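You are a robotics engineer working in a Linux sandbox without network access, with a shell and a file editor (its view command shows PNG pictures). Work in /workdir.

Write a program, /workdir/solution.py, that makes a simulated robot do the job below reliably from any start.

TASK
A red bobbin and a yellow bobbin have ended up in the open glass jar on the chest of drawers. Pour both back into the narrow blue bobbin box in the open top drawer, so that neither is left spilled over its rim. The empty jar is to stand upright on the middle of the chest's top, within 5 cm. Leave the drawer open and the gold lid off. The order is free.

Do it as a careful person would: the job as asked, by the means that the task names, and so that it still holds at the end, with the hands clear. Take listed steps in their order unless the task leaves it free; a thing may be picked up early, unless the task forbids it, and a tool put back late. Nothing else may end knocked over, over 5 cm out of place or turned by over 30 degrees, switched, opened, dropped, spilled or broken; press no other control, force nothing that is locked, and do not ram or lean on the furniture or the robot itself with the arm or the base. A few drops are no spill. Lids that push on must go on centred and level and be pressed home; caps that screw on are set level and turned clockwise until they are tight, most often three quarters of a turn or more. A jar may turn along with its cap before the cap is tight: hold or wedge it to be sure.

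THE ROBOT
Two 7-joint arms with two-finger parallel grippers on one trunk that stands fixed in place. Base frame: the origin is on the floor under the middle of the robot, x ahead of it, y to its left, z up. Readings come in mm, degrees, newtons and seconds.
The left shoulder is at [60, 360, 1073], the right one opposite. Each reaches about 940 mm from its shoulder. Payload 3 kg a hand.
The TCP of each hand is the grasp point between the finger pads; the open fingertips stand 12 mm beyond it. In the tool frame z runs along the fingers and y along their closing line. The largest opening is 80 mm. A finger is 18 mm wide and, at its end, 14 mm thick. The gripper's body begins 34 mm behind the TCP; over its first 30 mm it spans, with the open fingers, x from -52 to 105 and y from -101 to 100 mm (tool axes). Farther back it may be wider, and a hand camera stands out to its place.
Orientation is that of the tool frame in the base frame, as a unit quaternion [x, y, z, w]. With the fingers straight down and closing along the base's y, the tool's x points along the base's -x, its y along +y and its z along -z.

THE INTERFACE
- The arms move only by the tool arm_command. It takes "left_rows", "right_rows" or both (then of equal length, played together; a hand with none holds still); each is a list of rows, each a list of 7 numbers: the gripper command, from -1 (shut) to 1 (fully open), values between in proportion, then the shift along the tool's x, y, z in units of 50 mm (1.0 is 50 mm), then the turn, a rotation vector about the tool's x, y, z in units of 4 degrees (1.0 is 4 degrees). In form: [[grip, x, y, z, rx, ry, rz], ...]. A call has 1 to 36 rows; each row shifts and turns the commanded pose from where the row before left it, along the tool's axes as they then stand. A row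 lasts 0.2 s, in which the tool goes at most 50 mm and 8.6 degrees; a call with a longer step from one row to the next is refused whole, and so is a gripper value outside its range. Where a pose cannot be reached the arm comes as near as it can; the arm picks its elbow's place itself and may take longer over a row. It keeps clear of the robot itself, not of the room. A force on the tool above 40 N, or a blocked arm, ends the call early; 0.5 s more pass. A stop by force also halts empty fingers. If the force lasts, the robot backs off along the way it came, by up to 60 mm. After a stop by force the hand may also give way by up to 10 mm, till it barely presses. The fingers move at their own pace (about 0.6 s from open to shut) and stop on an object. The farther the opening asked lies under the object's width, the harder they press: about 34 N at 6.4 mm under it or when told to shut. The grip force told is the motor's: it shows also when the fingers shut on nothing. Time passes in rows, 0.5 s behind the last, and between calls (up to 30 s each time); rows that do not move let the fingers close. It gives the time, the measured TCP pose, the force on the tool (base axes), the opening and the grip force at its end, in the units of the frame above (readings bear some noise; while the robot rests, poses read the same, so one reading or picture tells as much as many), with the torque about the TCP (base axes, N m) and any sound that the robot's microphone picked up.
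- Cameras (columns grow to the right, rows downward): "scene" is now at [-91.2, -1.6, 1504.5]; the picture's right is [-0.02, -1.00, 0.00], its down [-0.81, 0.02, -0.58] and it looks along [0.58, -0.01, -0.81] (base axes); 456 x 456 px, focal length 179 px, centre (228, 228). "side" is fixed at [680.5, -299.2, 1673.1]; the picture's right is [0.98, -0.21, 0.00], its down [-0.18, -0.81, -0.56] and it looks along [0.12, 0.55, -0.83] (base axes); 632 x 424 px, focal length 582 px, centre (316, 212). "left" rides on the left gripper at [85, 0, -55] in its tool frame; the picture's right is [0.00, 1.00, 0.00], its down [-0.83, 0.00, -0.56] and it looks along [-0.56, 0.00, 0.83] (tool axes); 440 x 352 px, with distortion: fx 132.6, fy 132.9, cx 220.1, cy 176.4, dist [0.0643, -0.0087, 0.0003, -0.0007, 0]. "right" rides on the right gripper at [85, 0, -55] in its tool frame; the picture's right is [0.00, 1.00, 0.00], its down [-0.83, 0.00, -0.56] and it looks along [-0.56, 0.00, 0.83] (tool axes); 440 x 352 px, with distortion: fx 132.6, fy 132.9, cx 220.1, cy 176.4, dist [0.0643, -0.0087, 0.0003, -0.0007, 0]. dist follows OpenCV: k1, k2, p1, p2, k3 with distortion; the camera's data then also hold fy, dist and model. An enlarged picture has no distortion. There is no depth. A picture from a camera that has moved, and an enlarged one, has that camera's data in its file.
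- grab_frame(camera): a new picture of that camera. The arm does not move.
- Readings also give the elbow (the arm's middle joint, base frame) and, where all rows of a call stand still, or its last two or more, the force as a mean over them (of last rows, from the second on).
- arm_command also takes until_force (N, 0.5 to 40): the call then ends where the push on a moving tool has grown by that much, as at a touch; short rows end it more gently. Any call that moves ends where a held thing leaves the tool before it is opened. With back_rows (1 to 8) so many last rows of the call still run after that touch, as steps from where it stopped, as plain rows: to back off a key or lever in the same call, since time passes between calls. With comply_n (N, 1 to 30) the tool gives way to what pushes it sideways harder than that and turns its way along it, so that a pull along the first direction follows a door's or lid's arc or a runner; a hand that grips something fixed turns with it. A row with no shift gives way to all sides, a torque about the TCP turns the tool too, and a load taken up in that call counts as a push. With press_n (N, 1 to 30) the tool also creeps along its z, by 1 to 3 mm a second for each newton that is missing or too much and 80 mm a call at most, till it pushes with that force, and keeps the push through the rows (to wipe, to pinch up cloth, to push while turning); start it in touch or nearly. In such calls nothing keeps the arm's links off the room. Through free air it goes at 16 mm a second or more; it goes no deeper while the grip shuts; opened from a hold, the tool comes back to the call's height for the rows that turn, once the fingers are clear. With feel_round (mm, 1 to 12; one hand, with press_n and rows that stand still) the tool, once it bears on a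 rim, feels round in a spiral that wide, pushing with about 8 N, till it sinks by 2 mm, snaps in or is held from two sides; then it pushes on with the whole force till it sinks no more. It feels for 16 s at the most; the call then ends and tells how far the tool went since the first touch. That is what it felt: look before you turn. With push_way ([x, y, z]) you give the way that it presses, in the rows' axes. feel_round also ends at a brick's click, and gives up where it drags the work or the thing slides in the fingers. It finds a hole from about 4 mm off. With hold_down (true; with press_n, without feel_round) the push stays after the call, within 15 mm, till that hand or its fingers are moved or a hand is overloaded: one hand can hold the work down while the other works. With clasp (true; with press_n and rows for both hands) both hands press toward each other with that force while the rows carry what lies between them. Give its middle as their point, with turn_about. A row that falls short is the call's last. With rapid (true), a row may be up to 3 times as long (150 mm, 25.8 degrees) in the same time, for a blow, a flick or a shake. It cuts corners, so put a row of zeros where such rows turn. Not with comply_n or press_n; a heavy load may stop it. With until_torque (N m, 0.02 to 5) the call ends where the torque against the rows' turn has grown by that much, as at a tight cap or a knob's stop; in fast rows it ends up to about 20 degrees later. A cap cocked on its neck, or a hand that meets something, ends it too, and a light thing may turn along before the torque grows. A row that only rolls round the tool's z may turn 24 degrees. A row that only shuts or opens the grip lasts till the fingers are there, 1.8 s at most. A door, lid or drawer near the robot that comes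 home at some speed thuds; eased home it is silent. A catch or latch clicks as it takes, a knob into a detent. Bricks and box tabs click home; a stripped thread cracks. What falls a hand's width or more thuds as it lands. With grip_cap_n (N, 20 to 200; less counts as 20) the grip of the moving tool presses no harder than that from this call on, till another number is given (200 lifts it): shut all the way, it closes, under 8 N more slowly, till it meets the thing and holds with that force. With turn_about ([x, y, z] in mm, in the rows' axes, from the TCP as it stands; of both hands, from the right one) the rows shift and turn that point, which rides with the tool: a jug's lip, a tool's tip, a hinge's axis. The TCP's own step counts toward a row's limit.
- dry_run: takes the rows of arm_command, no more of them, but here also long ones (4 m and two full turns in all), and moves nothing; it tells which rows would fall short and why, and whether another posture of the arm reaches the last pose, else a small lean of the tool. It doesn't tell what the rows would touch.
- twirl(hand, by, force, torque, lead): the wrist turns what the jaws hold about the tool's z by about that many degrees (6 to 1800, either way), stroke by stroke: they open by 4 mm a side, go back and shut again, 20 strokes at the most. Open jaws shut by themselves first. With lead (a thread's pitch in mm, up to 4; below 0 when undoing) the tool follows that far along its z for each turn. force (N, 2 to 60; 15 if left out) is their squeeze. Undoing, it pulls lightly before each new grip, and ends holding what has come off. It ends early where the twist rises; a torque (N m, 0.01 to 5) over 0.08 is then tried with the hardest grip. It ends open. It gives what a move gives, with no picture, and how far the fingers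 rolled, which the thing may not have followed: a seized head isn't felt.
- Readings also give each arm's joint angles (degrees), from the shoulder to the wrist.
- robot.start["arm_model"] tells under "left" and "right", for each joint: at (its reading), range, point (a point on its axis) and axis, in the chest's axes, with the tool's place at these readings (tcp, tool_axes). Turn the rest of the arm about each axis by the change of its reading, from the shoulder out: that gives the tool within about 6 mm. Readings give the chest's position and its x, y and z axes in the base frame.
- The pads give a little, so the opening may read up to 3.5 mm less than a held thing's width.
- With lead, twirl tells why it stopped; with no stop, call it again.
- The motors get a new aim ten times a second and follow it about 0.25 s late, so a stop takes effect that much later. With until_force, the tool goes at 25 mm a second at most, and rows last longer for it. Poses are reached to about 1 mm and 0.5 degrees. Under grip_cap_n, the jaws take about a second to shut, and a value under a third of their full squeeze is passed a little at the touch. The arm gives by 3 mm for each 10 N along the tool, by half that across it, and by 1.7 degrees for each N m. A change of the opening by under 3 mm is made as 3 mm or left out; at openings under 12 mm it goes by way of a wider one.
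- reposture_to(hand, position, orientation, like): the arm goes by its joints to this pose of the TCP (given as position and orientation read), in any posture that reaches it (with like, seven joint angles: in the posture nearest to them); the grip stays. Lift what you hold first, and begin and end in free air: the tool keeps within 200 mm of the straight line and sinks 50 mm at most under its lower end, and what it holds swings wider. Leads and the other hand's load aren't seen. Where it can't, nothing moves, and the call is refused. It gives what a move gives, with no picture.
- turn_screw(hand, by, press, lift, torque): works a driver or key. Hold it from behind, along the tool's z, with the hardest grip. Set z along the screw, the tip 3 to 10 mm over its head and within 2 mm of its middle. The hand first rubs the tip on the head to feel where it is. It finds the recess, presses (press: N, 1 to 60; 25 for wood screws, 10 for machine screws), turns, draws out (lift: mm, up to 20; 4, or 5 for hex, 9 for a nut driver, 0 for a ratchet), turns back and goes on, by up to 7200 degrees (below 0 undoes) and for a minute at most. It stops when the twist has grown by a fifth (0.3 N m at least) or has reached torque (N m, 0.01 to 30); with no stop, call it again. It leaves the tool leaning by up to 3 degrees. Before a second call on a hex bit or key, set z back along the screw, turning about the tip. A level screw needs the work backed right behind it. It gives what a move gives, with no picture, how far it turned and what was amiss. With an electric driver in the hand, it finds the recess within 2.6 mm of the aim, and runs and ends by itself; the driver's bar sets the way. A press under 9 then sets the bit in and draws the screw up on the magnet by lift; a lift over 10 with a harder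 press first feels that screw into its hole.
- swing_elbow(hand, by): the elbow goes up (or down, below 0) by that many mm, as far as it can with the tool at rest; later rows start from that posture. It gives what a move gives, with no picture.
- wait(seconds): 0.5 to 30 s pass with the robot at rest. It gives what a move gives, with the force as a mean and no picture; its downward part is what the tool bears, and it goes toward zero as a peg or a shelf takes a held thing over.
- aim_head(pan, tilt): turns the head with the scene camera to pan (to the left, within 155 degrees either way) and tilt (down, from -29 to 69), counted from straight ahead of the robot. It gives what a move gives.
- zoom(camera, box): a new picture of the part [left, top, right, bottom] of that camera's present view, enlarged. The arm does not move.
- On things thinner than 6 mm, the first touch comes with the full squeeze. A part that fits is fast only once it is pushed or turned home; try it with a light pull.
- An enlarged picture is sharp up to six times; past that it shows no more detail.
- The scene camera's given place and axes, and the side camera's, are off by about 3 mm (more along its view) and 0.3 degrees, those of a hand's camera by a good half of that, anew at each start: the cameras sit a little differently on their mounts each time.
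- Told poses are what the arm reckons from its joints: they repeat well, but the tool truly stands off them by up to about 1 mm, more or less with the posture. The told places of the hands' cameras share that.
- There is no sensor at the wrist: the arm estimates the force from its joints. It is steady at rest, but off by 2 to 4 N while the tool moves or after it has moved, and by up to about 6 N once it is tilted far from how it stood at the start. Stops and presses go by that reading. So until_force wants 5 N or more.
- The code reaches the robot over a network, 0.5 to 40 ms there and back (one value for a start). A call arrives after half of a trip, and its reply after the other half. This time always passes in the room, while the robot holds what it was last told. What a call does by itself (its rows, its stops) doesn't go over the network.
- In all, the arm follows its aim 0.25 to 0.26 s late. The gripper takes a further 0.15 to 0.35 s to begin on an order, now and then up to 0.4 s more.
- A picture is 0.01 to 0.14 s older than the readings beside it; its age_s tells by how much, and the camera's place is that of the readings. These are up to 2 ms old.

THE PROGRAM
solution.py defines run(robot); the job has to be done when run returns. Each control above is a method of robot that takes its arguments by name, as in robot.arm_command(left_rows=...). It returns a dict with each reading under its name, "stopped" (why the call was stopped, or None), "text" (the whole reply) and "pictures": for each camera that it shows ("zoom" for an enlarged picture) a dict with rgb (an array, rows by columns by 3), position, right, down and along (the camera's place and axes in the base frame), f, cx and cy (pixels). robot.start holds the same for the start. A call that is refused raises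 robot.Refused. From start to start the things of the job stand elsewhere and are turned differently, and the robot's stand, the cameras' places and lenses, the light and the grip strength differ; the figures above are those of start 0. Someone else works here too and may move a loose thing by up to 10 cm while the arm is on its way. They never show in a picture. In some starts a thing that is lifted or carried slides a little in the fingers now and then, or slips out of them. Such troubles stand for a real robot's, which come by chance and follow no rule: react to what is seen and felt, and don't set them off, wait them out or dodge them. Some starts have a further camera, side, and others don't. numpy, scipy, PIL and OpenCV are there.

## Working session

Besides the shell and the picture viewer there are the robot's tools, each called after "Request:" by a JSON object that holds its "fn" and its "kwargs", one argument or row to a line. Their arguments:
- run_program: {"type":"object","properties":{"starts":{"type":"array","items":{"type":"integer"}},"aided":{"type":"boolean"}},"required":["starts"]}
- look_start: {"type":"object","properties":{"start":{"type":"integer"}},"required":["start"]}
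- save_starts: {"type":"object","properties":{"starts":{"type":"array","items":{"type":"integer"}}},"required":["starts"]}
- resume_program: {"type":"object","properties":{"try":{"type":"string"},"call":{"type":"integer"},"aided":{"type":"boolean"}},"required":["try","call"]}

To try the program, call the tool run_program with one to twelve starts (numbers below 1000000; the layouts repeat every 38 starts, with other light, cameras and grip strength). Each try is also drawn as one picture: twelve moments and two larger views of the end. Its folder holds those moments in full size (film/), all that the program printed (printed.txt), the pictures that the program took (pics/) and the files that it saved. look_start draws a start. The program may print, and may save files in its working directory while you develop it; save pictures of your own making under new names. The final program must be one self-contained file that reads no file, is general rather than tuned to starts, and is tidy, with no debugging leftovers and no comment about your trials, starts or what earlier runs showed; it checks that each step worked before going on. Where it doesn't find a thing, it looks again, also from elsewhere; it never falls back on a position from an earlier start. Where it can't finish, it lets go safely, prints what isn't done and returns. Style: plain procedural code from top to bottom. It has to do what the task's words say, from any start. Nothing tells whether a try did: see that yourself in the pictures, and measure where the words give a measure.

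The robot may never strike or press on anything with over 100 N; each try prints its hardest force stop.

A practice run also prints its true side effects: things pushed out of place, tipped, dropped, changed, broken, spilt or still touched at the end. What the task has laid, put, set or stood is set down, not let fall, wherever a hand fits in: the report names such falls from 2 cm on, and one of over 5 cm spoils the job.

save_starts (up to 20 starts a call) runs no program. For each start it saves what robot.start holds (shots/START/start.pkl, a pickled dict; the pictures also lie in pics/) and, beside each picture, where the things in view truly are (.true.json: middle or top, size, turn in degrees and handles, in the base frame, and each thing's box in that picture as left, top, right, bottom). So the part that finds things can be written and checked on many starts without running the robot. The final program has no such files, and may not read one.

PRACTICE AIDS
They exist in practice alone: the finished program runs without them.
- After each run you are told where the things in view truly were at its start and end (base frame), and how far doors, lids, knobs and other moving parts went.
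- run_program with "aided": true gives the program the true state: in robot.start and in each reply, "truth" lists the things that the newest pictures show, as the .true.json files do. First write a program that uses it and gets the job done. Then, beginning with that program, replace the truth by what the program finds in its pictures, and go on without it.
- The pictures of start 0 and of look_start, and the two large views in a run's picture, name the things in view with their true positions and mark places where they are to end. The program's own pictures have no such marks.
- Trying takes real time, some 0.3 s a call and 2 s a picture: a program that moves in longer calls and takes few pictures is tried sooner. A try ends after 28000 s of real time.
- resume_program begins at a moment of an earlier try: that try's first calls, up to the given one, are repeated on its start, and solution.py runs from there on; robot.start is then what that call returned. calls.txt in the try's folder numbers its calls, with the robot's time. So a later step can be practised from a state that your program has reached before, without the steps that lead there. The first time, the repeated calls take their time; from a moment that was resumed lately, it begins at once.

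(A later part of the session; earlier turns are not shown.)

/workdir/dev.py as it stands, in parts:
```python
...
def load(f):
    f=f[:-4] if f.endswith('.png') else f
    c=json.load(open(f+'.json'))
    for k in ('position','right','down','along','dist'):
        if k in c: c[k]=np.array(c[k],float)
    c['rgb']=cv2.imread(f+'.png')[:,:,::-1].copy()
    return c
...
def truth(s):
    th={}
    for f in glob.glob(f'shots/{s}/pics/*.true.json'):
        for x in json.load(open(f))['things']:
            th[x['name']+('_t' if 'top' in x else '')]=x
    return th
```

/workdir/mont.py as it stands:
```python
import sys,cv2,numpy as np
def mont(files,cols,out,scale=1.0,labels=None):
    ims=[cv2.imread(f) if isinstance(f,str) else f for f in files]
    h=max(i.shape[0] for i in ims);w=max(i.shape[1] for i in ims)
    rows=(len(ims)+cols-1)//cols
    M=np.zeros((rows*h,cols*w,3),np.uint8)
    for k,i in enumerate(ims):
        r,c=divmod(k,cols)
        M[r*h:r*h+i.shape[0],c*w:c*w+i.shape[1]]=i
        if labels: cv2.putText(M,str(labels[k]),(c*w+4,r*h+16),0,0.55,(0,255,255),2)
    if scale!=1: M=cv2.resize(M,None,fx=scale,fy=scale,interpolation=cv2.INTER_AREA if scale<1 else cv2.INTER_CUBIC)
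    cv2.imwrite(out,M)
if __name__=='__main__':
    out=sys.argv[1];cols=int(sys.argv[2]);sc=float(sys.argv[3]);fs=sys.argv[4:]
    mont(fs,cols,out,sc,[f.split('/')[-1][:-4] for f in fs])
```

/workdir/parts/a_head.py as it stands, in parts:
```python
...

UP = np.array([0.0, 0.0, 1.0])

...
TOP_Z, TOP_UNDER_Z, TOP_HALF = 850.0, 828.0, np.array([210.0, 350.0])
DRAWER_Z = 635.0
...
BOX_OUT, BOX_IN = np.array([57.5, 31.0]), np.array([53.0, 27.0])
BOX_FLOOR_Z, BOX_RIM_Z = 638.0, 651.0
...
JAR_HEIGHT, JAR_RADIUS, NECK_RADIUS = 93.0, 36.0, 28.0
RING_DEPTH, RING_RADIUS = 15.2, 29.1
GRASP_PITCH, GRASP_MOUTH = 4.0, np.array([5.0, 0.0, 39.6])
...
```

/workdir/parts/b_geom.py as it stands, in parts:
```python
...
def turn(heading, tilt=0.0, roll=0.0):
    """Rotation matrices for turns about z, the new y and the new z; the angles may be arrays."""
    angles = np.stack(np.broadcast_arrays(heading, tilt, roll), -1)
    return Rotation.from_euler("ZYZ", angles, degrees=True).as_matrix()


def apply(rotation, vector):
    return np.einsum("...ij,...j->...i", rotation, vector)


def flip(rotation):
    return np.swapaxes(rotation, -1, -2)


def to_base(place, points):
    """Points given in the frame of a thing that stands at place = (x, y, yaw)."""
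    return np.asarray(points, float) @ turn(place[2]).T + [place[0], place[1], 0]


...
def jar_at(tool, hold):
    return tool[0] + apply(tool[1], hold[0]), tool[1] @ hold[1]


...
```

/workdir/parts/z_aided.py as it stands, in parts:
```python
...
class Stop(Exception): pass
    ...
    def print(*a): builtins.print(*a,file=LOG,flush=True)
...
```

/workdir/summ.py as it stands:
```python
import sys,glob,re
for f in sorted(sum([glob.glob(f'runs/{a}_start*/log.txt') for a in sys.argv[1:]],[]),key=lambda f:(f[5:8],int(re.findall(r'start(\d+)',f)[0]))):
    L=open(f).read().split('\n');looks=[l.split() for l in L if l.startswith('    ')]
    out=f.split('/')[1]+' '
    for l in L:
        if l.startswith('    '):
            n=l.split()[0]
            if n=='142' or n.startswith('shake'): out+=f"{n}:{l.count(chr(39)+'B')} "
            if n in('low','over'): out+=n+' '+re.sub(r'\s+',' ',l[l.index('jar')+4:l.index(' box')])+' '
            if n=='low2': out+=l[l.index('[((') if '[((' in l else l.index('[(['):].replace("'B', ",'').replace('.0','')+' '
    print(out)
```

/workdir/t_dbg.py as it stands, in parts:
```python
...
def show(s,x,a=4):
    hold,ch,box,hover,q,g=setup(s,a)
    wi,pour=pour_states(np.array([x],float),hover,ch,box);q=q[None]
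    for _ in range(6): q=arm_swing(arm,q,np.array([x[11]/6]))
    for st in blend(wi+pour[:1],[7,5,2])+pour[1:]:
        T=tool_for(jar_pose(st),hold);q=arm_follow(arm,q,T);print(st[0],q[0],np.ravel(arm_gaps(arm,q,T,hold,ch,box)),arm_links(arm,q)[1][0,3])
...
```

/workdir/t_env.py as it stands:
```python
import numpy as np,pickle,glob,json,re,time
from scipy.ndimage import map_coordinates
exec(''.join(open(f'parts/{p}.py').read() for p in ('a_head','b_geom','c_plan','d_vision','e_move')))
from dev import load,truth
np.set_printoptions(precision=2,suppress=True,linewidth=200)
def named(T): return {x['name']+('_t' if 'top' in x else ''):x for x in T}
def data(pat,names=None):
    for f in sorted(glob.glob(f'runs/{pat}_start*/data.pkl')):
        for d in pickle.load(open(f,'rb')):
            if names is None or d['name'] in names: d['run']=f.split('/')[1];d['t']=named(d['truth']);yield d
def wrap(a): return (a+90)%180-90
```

View /workdir/v/m.png

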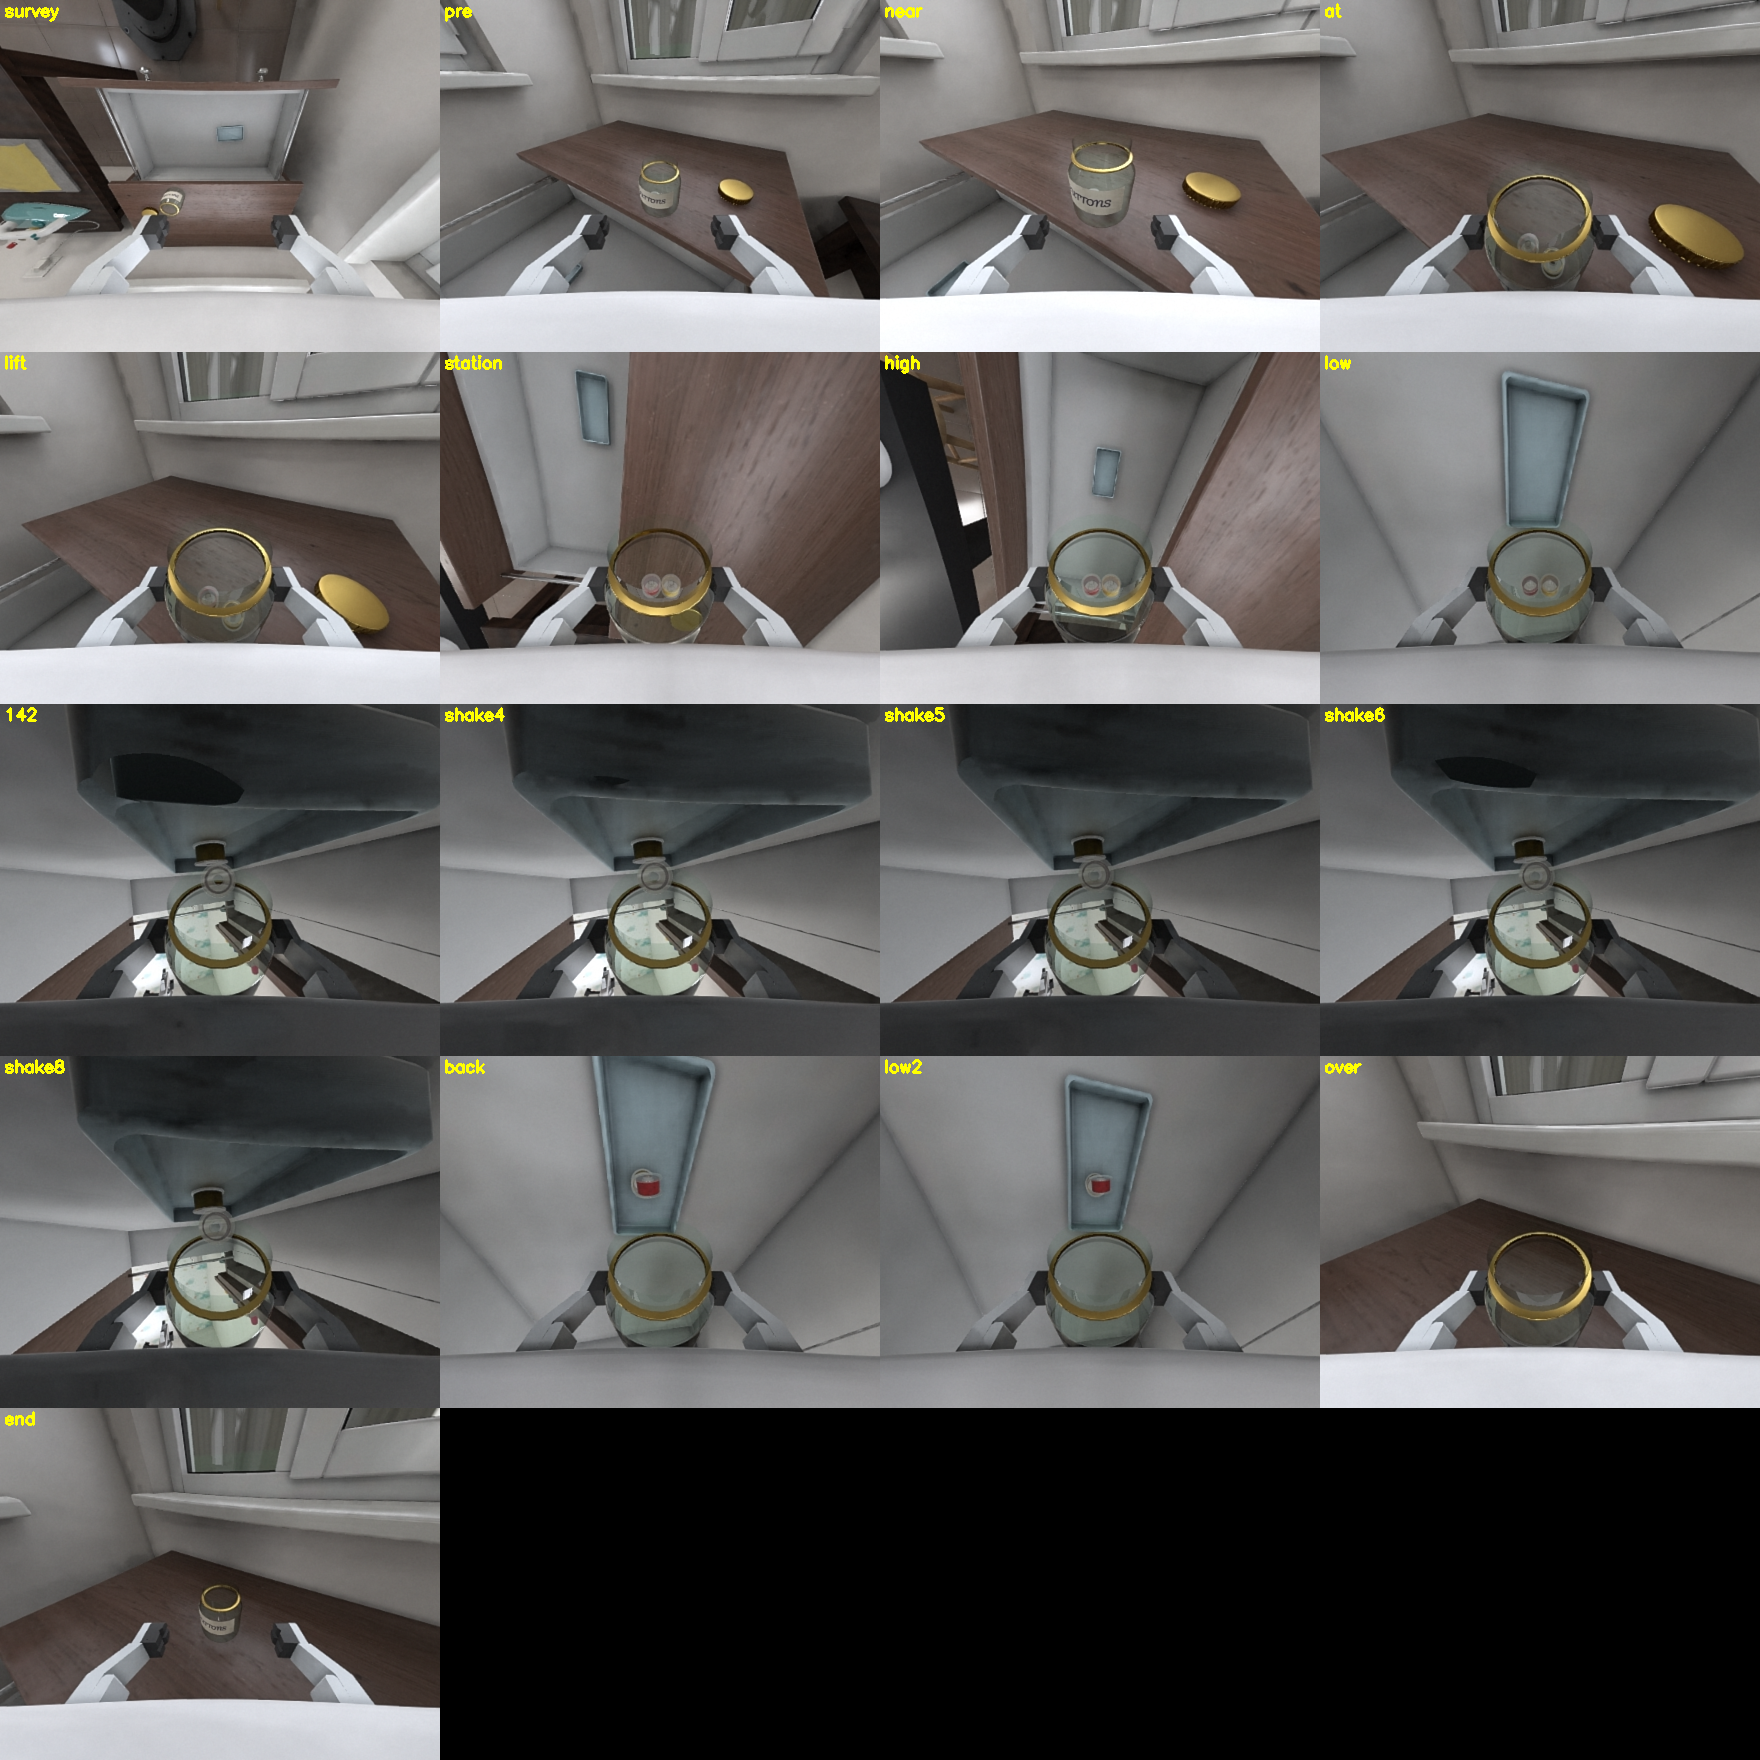

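```bash
cd /workdir && python3 summ.py 008 | cut -c1-260; cat > t_m.py <<'E'
from t_env import *
from mont import mont
import sys
ims=[];lab=[]
for d in data('008',['low2']):
    ims.append(d['pic']['rgb'][0:300,70:370,::-1].copy());lab.append(d['run'][4:])
mont(ims,4,'v/m.png',1.4,lab)
for s in range(38):
    t=truth(s);c=np.array(t['cloth chest top_t']['top'])
    print(s,(np.array(t['button jar']['centre'])-c)[:2],t['cloth chest top_t']['yaw'],end=' | ')
import pickle
print([pickle.load(open(f'shots/{s}/start.pkl','rb'))['left_position'] for s in range(0,38,4)])
print([pickle.load(open(f'shots/{s}/start.pkl','rb'))['right_position'] for s in range(0,38,4)])
E
python3 t_m.py; ls runs/009_start20/pics; python3 -c "
import cv2,glob
for f in glob.glob('/workdir/runs/009_start20/pics/*zoom*.png'): print(f,cv2.imread(f).shape)"; cat parts/x2.py
```

```text
008_start11 low [-2.3 -0.6 -0.7] 85 142:0 shake4:2 [(([-35, 10, 645]), 0), (([-7, -17, 650]), 90)] over [0. 1. 0.7] 0 
008_start12 low [ 0.3 -0. -1.8] 80 142:2 [(([-33, -8, 645]), 0), (([-2, -3, 645]), 180)] over [ 1. 0. -4.1] 12 
008_start13 low [-1.1 -0.3 -1.2] 85 142:2 [(([1, -18, 645]), 180), (([-25, -1, 645]), 0)] over [ 0.8 -0.4 -2.4] 4 
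008_start14 low [-0.4 0.3 0.3] 85 142:2 [(([2, -8, 645]), 180), (([28, -16, 650]), 90)] over [-0.3 -0.3 -0.9] 0 
008_start15 low [-0.9 -0.1 0.7] 85 142:2 [(([-2, 5, 650]), 90), (([-9, -17, 649]), 90)] over [-0.6 0.2 0.3] 0 
008_start16 
008_start17 low [-0.4 -0.6 -1. ] 85 142:1 shake4:1 shake5:1 shake6:1 shake8:1 [([63, -1, 11], 90), (([-8, 4, 645]), 180)] over [-0.2 0.3 -0.5] 0 
008_start18 low [ 0.4 -0.4 0.1] 85 142:2 [(([0, -3, 645]), 180), (([2, 17, 645]), 180)] over [0.4 0.8 0.5] 0 
008_start19 low [-2.2 0.6 -1.2] 85 142:2 [(([44, 12, 645]), 0), (([21, -1, 650]), 90)] over [ 3.6 -0. -10.6] 17 
008_start20 low [0.2 0.3 0.8] 85 142:1 shake4:1 shake5:1 shake6:1 shake8:1 [(([14, -11, 645]), 0)] over [0.6 0.2 0.7] 0 
008_start21 low [ 0.4 -0.1 -6.3] 83 142:2 [(([-4, -18, 645]), 0), (([-3, 13, 650]), 90)] over [ 0.7 0.3 -11.6] 8 
008_start22 low [-0.8 -0.8 0.3] 85 142:2 [(([34, 12, 645]), 0), (([10, 15, 645]), 0)] over [-0.3 -0.8 0.5] 0 
0 [ -98. -162.] -90.0 | 1 [ -98. -193.] -90.0 | 2 [ -98. -158.] -90.0 | 3 [ -98. -188.] -90.0 | 4 [ -98. -152.] -90.0 | 5 [-131. -120.] -90.0 | 6 [ -68. -120.] -90.0 | 7 [-155. -120.] -90.0 | 8 [-180. -120.] -90.0 | 9 [-131. -120.] -90.0 | 10 [-139. -120.] -90.0 | 11 [ -98. -158.] -90.0 | 12 [-179. -120.] -90.0 | 13 [ -98. -201.] -90.0 | 14 [ -98. -150.] -90.0 | 15 [ -98. -206.] -90.0 | 16 [-130. -120.] -90.0 | 17 [-164. -120.] -90.0 | 18 [ -98. -176.] -90.0 | 19 [-129. -120.] -90.0 | 20 [ -98. -204.] -90.0 | 21 [-180. -120.] -90.0 | 22 [ -59. -120.] -90.0 | 23 [-137. -120.] -90.0 | 24 [-131. -120.] -90.0 | 25 [ -98. -199.] -90.0 | 26 [ -98. -186.] -90.0 | 27 [ -98. -175.] -90.0 | 28 [-158. -120.] -90.0 | 29 [ -98. -178.] -90.0 | 30 [ -58. -120.] -90.0 | 31 [-148. -120.] -90.0 | 32 [-147. -120.] -90.0 | 33 [ -98. -187.] -90.0 | 34 [ -98.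 -175.] -90.0 | 35 [-157. -120.] -90.0 | 36 [ -98. -197.] -90.0 | 37 [-169. -120.] -90.0 | [[444.8, 396.1, 1161.8], [525.7, 425.4, 1167.8], [479.4, 403.4, 1220.1], [415.5, 408.9, 1199.6], [501.8, 481.4, 1167.8], [530.6, 331.3, 1163.1], [415.8, 318.8, 1209.3], [367.3, 504.7, 1123.5], [360.1, 416.3, 1204.8], [540.5, 351.9, 1228.8]]
[[532.1, -114.9, 1161.4], [484.9, -12.3, 1148.4], [624.2, -68.5, 1158.3], [484.2, 35.8, 1188.6], [482.8, -48.6, 1189.9], [603.5, -132.4, 1226.2], [485.0, -18.2, 1214.5], [461.3, -483.3, 1175.5], [484.9, 21.8, 1216.8], [557.7, -125.7, 1149.3]]
057_left.json
057_left.png
060_left.json
060_left.png
061_zoom.json
061_zoom.png
062_zoom.json
062_zoom.png
/workdir/runs/009_start20/pics/062_zoom.png (351, 440, 3)
/workdir/runs/009_start20/pics/061_zoom.png (351, 440, 3)
def run(robot):
    r=robot.start
    D=turn(0,180,0)
    r=move(robot,r,[(np.array([700,270,1080.]),tool_pose(r)[1])],OPEN)
    r=take_posture(robot,(np.array([600,400,1000.]),D),[0,0,0,120,0,70,0])
    z=robot.grab_frame(camera='left');print([(x['centre'],x['tilt']) for x in z['truth'] if x['name']=='thread bobbin'],r['left_joint angles'])
    robot.zoom(camera='left',box=[150,30,300,150])
    robot.zoom(camera='left',box=[165,80,240,140])
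```

View /workdir/v/m.png

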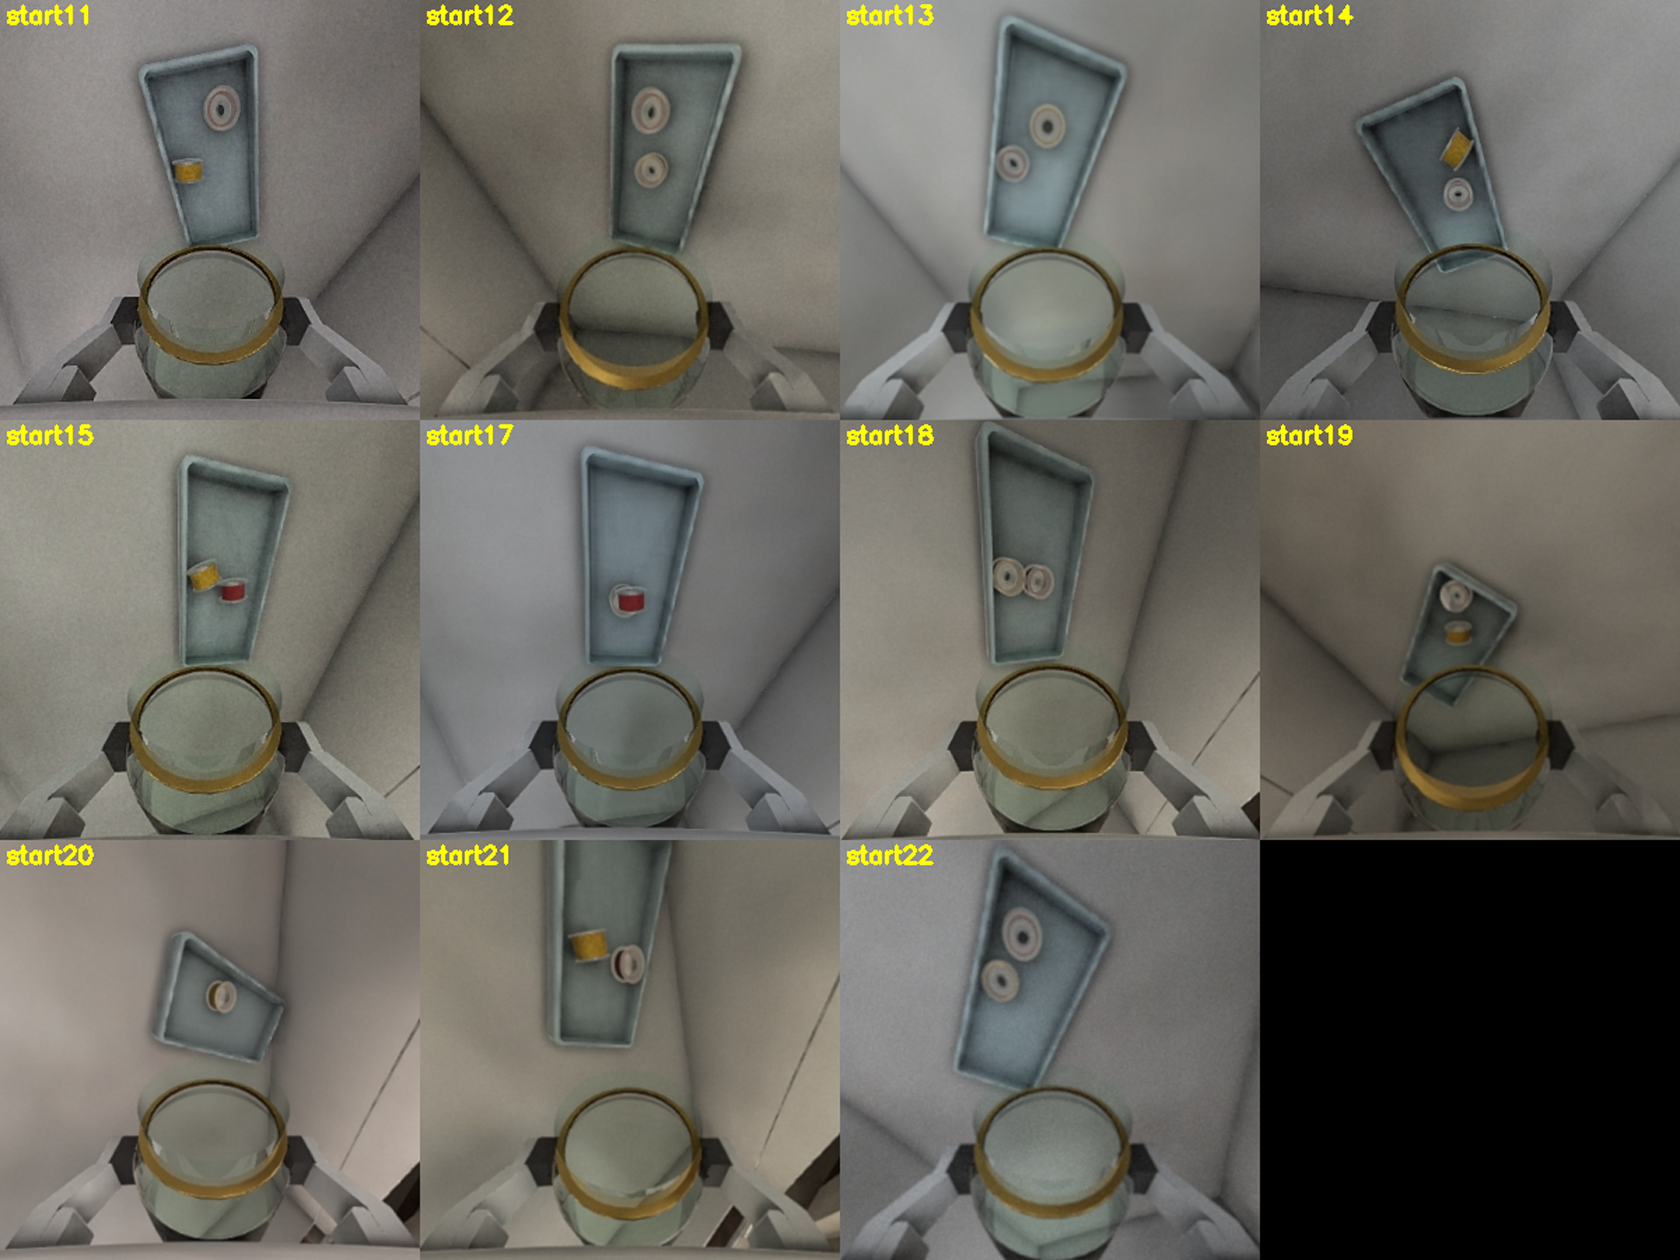

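```bash
cd /workdir && cat > parts/d_vision.py <<'E'
# ---------------------------------------------------------------- seeing

def tinted(picture):
    """The picture with two maps of colour that don't depend on brightness: warm and gold."""
    red, green, blue = np.moveaxis(np.log(cv2.GaussianBlur(np.float32(picture["rgb"]), (0, 0), 0.7) + 12), -1, 0)
    return {**picture, "position": np.array(picture["position"]), "warm": red - (green + blue) / 2, "gold": green - blue}


def project(view, points):
    """The column and the row where each point shows in the view."""
    x, y, z = np.moveaxis((points - view["position"]) @ np.transpose([view["right"], view["down"], view["along"]]), -1, 0)
    x, y = x / np.maximum(z, 1e-3), y / np.maximum(z, 1e-3)
    k1, k2 = view.get("dist", [0, 0])[:2]
    square = np.minimum(x * x + y * y, 4)
    stretch = 1 + k1 * square + k2 * square ** 2
    return view["cx"] - 0.5 + view["f"] * x * stretch, view["cy"] - 0.5 + view.get("fy", view["f"]) * y * stretch


def sample(view, tint, points):
    """The tint where each point shows in the view; nan where it doesn't show."""
    return map_coordinates(view[tint], project(view, points)[::-1], order=1, cval=np.nan)


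def look(robot):
    return tinted(robot.grab_frame(camera="left")["pictures"]["left"])


def enlarge(robot, view, middle, reach):
    """An enlarged picture of what lies within reach of a point on its level."""
    pixels = np.transpose(project(view, middle + reach * CIRCLE))
    size = np.array(view["warm"].shape[::-1])
    low, high = np.clip(pixels.min(0), 0, size - 20), np.clip(pixels.max(0), 20, size)
    return tinted(robot.zoom(camera="left", box=[*map(int, low), *map(int, high)])["pictures"]["zoom"])


def without_jar(view, jar):
    """The view with the held jar blanked out."""
    outline = np.vstack([34 * CIRCLE, 42 * CIRCLE - 20 * UP, 42 * CIRCLE - JAR_HEIGHT * UP]) @ jar[1].T + jar[0]
    hull = cv2.convexHull(np.int32(np.transpose(project(view, outline))))
    return {**view, "warm": cv2.fillConvexPoly(view["warm"].copy(), hull, np.nan)}


def unit(vectors):
    return vectors / np.linalg.norm(vectors, axis=-1, keepdims=True)


def contrast(difference, full):
    """The mean of differences in tint, each as a share of a full one; what doesn't show counts as none."""
    return np.tanh(np.nan_to_num(difference) / full).mean(-1)


def search(score, middle, spans, steps, rounds=5):
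    """The numbers with the best score within spans of the middle, and that score; coarse to fine."""
    middle, spans, steps = (np.array(numbers, float) for numbers in (middle, spans, steps))
    for _ in range(rounds + 1):
        lines = [np.linspace(-span, span, 1 + 2 * round(span / step)) for span, step in zip(spans, steps)]
        grid = middle + np.stack(np.meshgrid(*lines), -1).reshape(-1, len(middle))
        scores = np.concatenate([score(part) for part in np.array_split(grid, 1 + len(grid) // 2000)])
        middle, spans, steps = grid[scores.argmax()], np.minimum(spans, steps), steps / 2
    return middle, scores.max()


def block_score(view, places, half, low, high, width, full):
    """How much warmer (full < 0: cooler) than its surround an upright block is at each place (x, y, yaw)."""
    share = np.linspace(-0.85, 0.85, 12)
    corners = np.vstack([np.c_[share, np.ones(12)], np.c_[np.ones(12), share]])
    corners = np.c_[np.vstack([corners, -corners]), np.zeros(48)]
    axes = flip(turn(places[:, 2]))
    points = np.c_[places[:, :2], np.zeros(len(places))][:, None] + corners * [*half, 0] @ axes
    outward = np.trunc(corners) @ axes
    points[..., 2] = np.where(((view["position"] - points) * outward).sum(-1) > 0, low, high)
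    back = view["position"] - points
    across = unit(np.cross(np.cross(UP, outward), back)) * (width + 1.3 * np.linalg.norm(back, axis=-1, keepdims=True) / view["f"])
    return contrast(sample(view, "warm", points - across) - sample(view, "warm", points + across), full)


def ring_score(view, mouths, axes):
    """How well the jar's gold ring shows for each pose of the jar."""
    points = mouths[:, None] + (RING_RADIUS * CIRCLE - RING_DEPTH * UP) @ flip(axes)
    across = unit(np.cross(np.cross(UP, CIRCLE) @ flip(axes), view["position"] - points))
    tint = [sample(view, "gold", points + offset * across) for offset in (-6, -1, 1, 6)]
    return contrast((tint[1] + tint[2]) / 2 - np.maximum(tint[0], tint[3]), 0.4)


def find_chest(view):
    def score(width):
        return lambda places: block_score(view, places, TOP_HALF, TOP_UNDER_Z, TOP_Z, width, 0.2)
    rough, _ = search(score(12), (880, 290, 0), (200, 180, 12), (20, 20, 4), rounds=1)
    return search(score(0), rough, (16, 16, 3), (4, 4, 1))


def find_box(view, middle, spans):
    """The box's place (x, y, yaw) within spans of the middle, whose yaw it keeps to within 90."""
    def score(width):
        return lambda places: block_score(view, places, BOX_OUT, DRAWER_Z, BOX_RIM_Z, width, -0.12)
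    rough, _ = search(score(7), middle, (*spans, 84), (12, 12, 14), rounds=1)
    return search(score(0), rough, (9, 9, 9), (3, 3, 3))


def find_jar(view, middle, spans):
    """Where the jar stands upright on the chest, within spans of the middle."""
    def score(spots):
        return ring_score(view, np.c_[spots, np.full(len(spots), TOP_Z + JAR_HEIGHT)], np.eye(3))
    return search(score, middle[:2], spans, (3, 3), rounds=3)


def hold_with(slide):
    """The jar's pose in the tool frame, for rows of its slide (x, y, z, pitch) from where it was grasped."""
    rotation = flip(turn(0, GRASP_PITCH + 90 + slide[..., 3], 180))
    return apply(rotation, GRASP_MOUTH) + slide[..., :3], rotation


def find_slide(view, tool):
    def score(slides):
        return ring_score(view, *jar_at(tool, hold_with(slides)))
    return search(score, (-12, 0, 0, 0), (30, 3, 18, 32), (3, 3, 3, 8), rounds=4)


def flat_grid(half):
    """Points a mm apart on a rectangle round the origin."""
    x, y = np.meshgrid(*(np.arange(-reach, reach + 1.0) for reach in half))
    return np.stack([x, y, 0 * x], -1)


def warm_spots(view, grid, full, radius, count):
    """The points of the grid where a disc stands out most as warmer than the rest, and by what share of full."""
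    warm = sample(view, "warm", grid)
    share = np.clip(np.nan_to_num(warm - np.nanmedian(warm)) / full, 0, 1)
    disc = cv2.getStructuringElement(cv2.MORPH_ELLIPSE, (2 * radius + 1,) * 2)
    spots = []
    for _ in range(count):
        _, best, _, (column, row) = cv2.minMaxLoc(cv2.filter2D(share, -1, disc / disc.sum(), borderType=cv2.BORDER_CONSTANT))
        spots.append((grid[row, column], best))
        cv2.circle(share, (column, row), radius * 3 // 2, 0, -1)
    return spots


E
grep -q CIRCLE parts/a_head.py || sed -i 's/^UP = np.array(\[0.0, 0.0, 1.0\])/UP = np.array([0.0, 0.0, 1.0])\nCIRCLE = np.array([(np.cos(angle), np.sin(angle), 0.0) for angle in np.radians(np.arange(0, 360, 10))])/' parts/a_head.py
cat > t_v4.py <<'E'
from t_env import *
for d in data('00[68]',['low','low2']):
    v=tinted(d['pic']);sl,sc=find_slide(v,d['tool']);jar=jar_at(d['tool'],hold_with(sl))
    g=flat_grid((23,23));g[np.hypot(g[...,0],g[...,1])>23]=np.nan
    G=(g-RING_DEPTH*UP)@jar[1].T+jar[0]
    a=warm_spots(v,G,0.15,4,1)[0][1]
    b=d['t']['bobbin box'];box=np.r_[b['centre'][:2],b['yaw']]
    v2=without_jar(v,jar)
    fb,s=find_box(v2,box,(110,110))
    sp=warm_spots(v2,to_base(fb,flat_grid(BOX_IN)+650*UP),0.2,8,3)
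    print(d['run'],d['name'],sl,round(sc,2),'jar %.2f'%a,'box',fb-box,round(s,2),[round(x[1],2) for x in sp])
E
time python3 t_v4.py
```

```text
008_start11 low [-1.88  0.19  1.12  0.5 ] 0.7 jar 0.64 box [-0.19 -1.03  0.28] 0.43 [0.04, 0.04, 0.03]
008_start11 low2 [-2.81  0.38  0.94  1.  ] 0.72 jar 0.07 box [ 0.   -1.69  0.03] 0.43 [0.9, 0.78, 0.05]
008_start12 low [-6.    1.5   1.12  6.  ] 0.69 jar 0.72 box [0.   2.53 0.28] 0.45 [0.07, 0.04, 0.03]
008_start12 low2 [-4.88  1.69  0.    9.  ] 0.71 jar 0.10 box [-0.09  2.72  0.66] 0.45 [0.73, 0.7, 0.05]
008_start13 low [-1.12 -1.69 -3.19  0.5 ] 0.65 jar 0.50 box [-1.59  2.53 -0.19] 0.42 [0.06, 0.04, 0.03]
008_start13 low2 [-1.12 -1.69 -3.38  2.5 ] 0.66 jar 0.08 box [-1.88  2.91 -0.09] 0.4 [0.83, 0.78, 0.07]
008_start14 low [ 1.5   0.94 -2.81  1.  ] 0.74 jar 0.75 box [ 0.94 -2.94 -0.19] 0.34 [0.07, 0.04, 0.04]
008_start14 low2 [ 1.88  1.31 -2.44  0.5 ] 0.75 jar 0.10 box [ 0.38 -3.41  0.56] 0.33 [0.92, 0.6, 0.04]
008_start15 low [-0.56 -1.69 -1.88  1.  ] 0.72 jar 0.67 box [-1.03  0.09  0.09] 0.47 [0.05, 0.04, 0.03]
008_start15 low2 [-0.19 -1.69 -1.88  0.5 ] 0.73 jar 0.10 box [-0.66  0.56 -0.09] 0.47 [0.92, 0.91, 0.06]
008_start17 low [-2.81  0.38  0.    1.5 ] 0.68 jar 0.67 box [-0.38 -1.03  0.31] 0.45 [0.03, 0.02, 0.02]
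008_start17 low2 [-2.62  0.94 -0.19  1.  ] 0.69 jar 0.14 box [ 0.75 -0.84  0.53] 0.44 [0.97, 0.16, 0.06]
008_start18 low [ 0.    1.31 -0.75  1.5 ] 0.7 jar 0.52 box [ 1.5   0.94 -0.56] 0.47 [0.05, 0.05, 0.03]
008_start18 low2 [ 0.19  1.5  -1.12  0.5 ] 0.72 jar 0.10 box [ 2.06  1.69 -0.38] 0.46 [0.77, 0.49, 0.47]
008_start19 low [-1.5   1.12 -0.75  1.5 ] 0.67 jar 0.65 box [-1.22  0.    0.12] 0.25 [0.04, 0.03, 0.02]
008_start19 low2 [-2.81  0.56 -1.31  9.  ] 0.74 jar 0.09 box [-0.84 -0.22  0.19] 0.24 [0.66, 0.53, 0.08]
008_start20 low [1.69 1.69 1.31 1.  ] 0.66 jar 0.43 box [3.69 1.12 0.19] 0.46 [0.04, 0.03, 0.02]
008_start20 low2 [1.88 1.88 1.12 1.  ] 0.68 jar 0.09 box [4.07 1.41 0.56] 0.48 [0.92, 0.39, 0.07]
008_start21 low [-5.44  0.19  0.94  3.5 ] 0.68 jar 0.60 box [2.16 1.03 0.34] 0.42 [0.03, 0.02, 0.02]
008_start21 low2 [-4.88  0.19  1.12  6.  ] 0.68 jar 0.07 box [ 1.78  0.   -0.31] 0.4 [0.89, 0.86, 0.26]
008_start22 low [ 0.56  1.5  -3.94  0.5 ] 0.6 jar 0.57 box [1.69 1.22 0.75] 0.44 [0.05, 0.04, 0.04]
008_start22 low2 [ 0.94  1.31 -3.94  0.5 ] 0.6 jar 0.06 box [ 0.94  2.16 -0.19] 0.4 [0.82, 0.79, 0.12]
real	0m5.850s
user	0m4.727s
sys	0m0.967s
```

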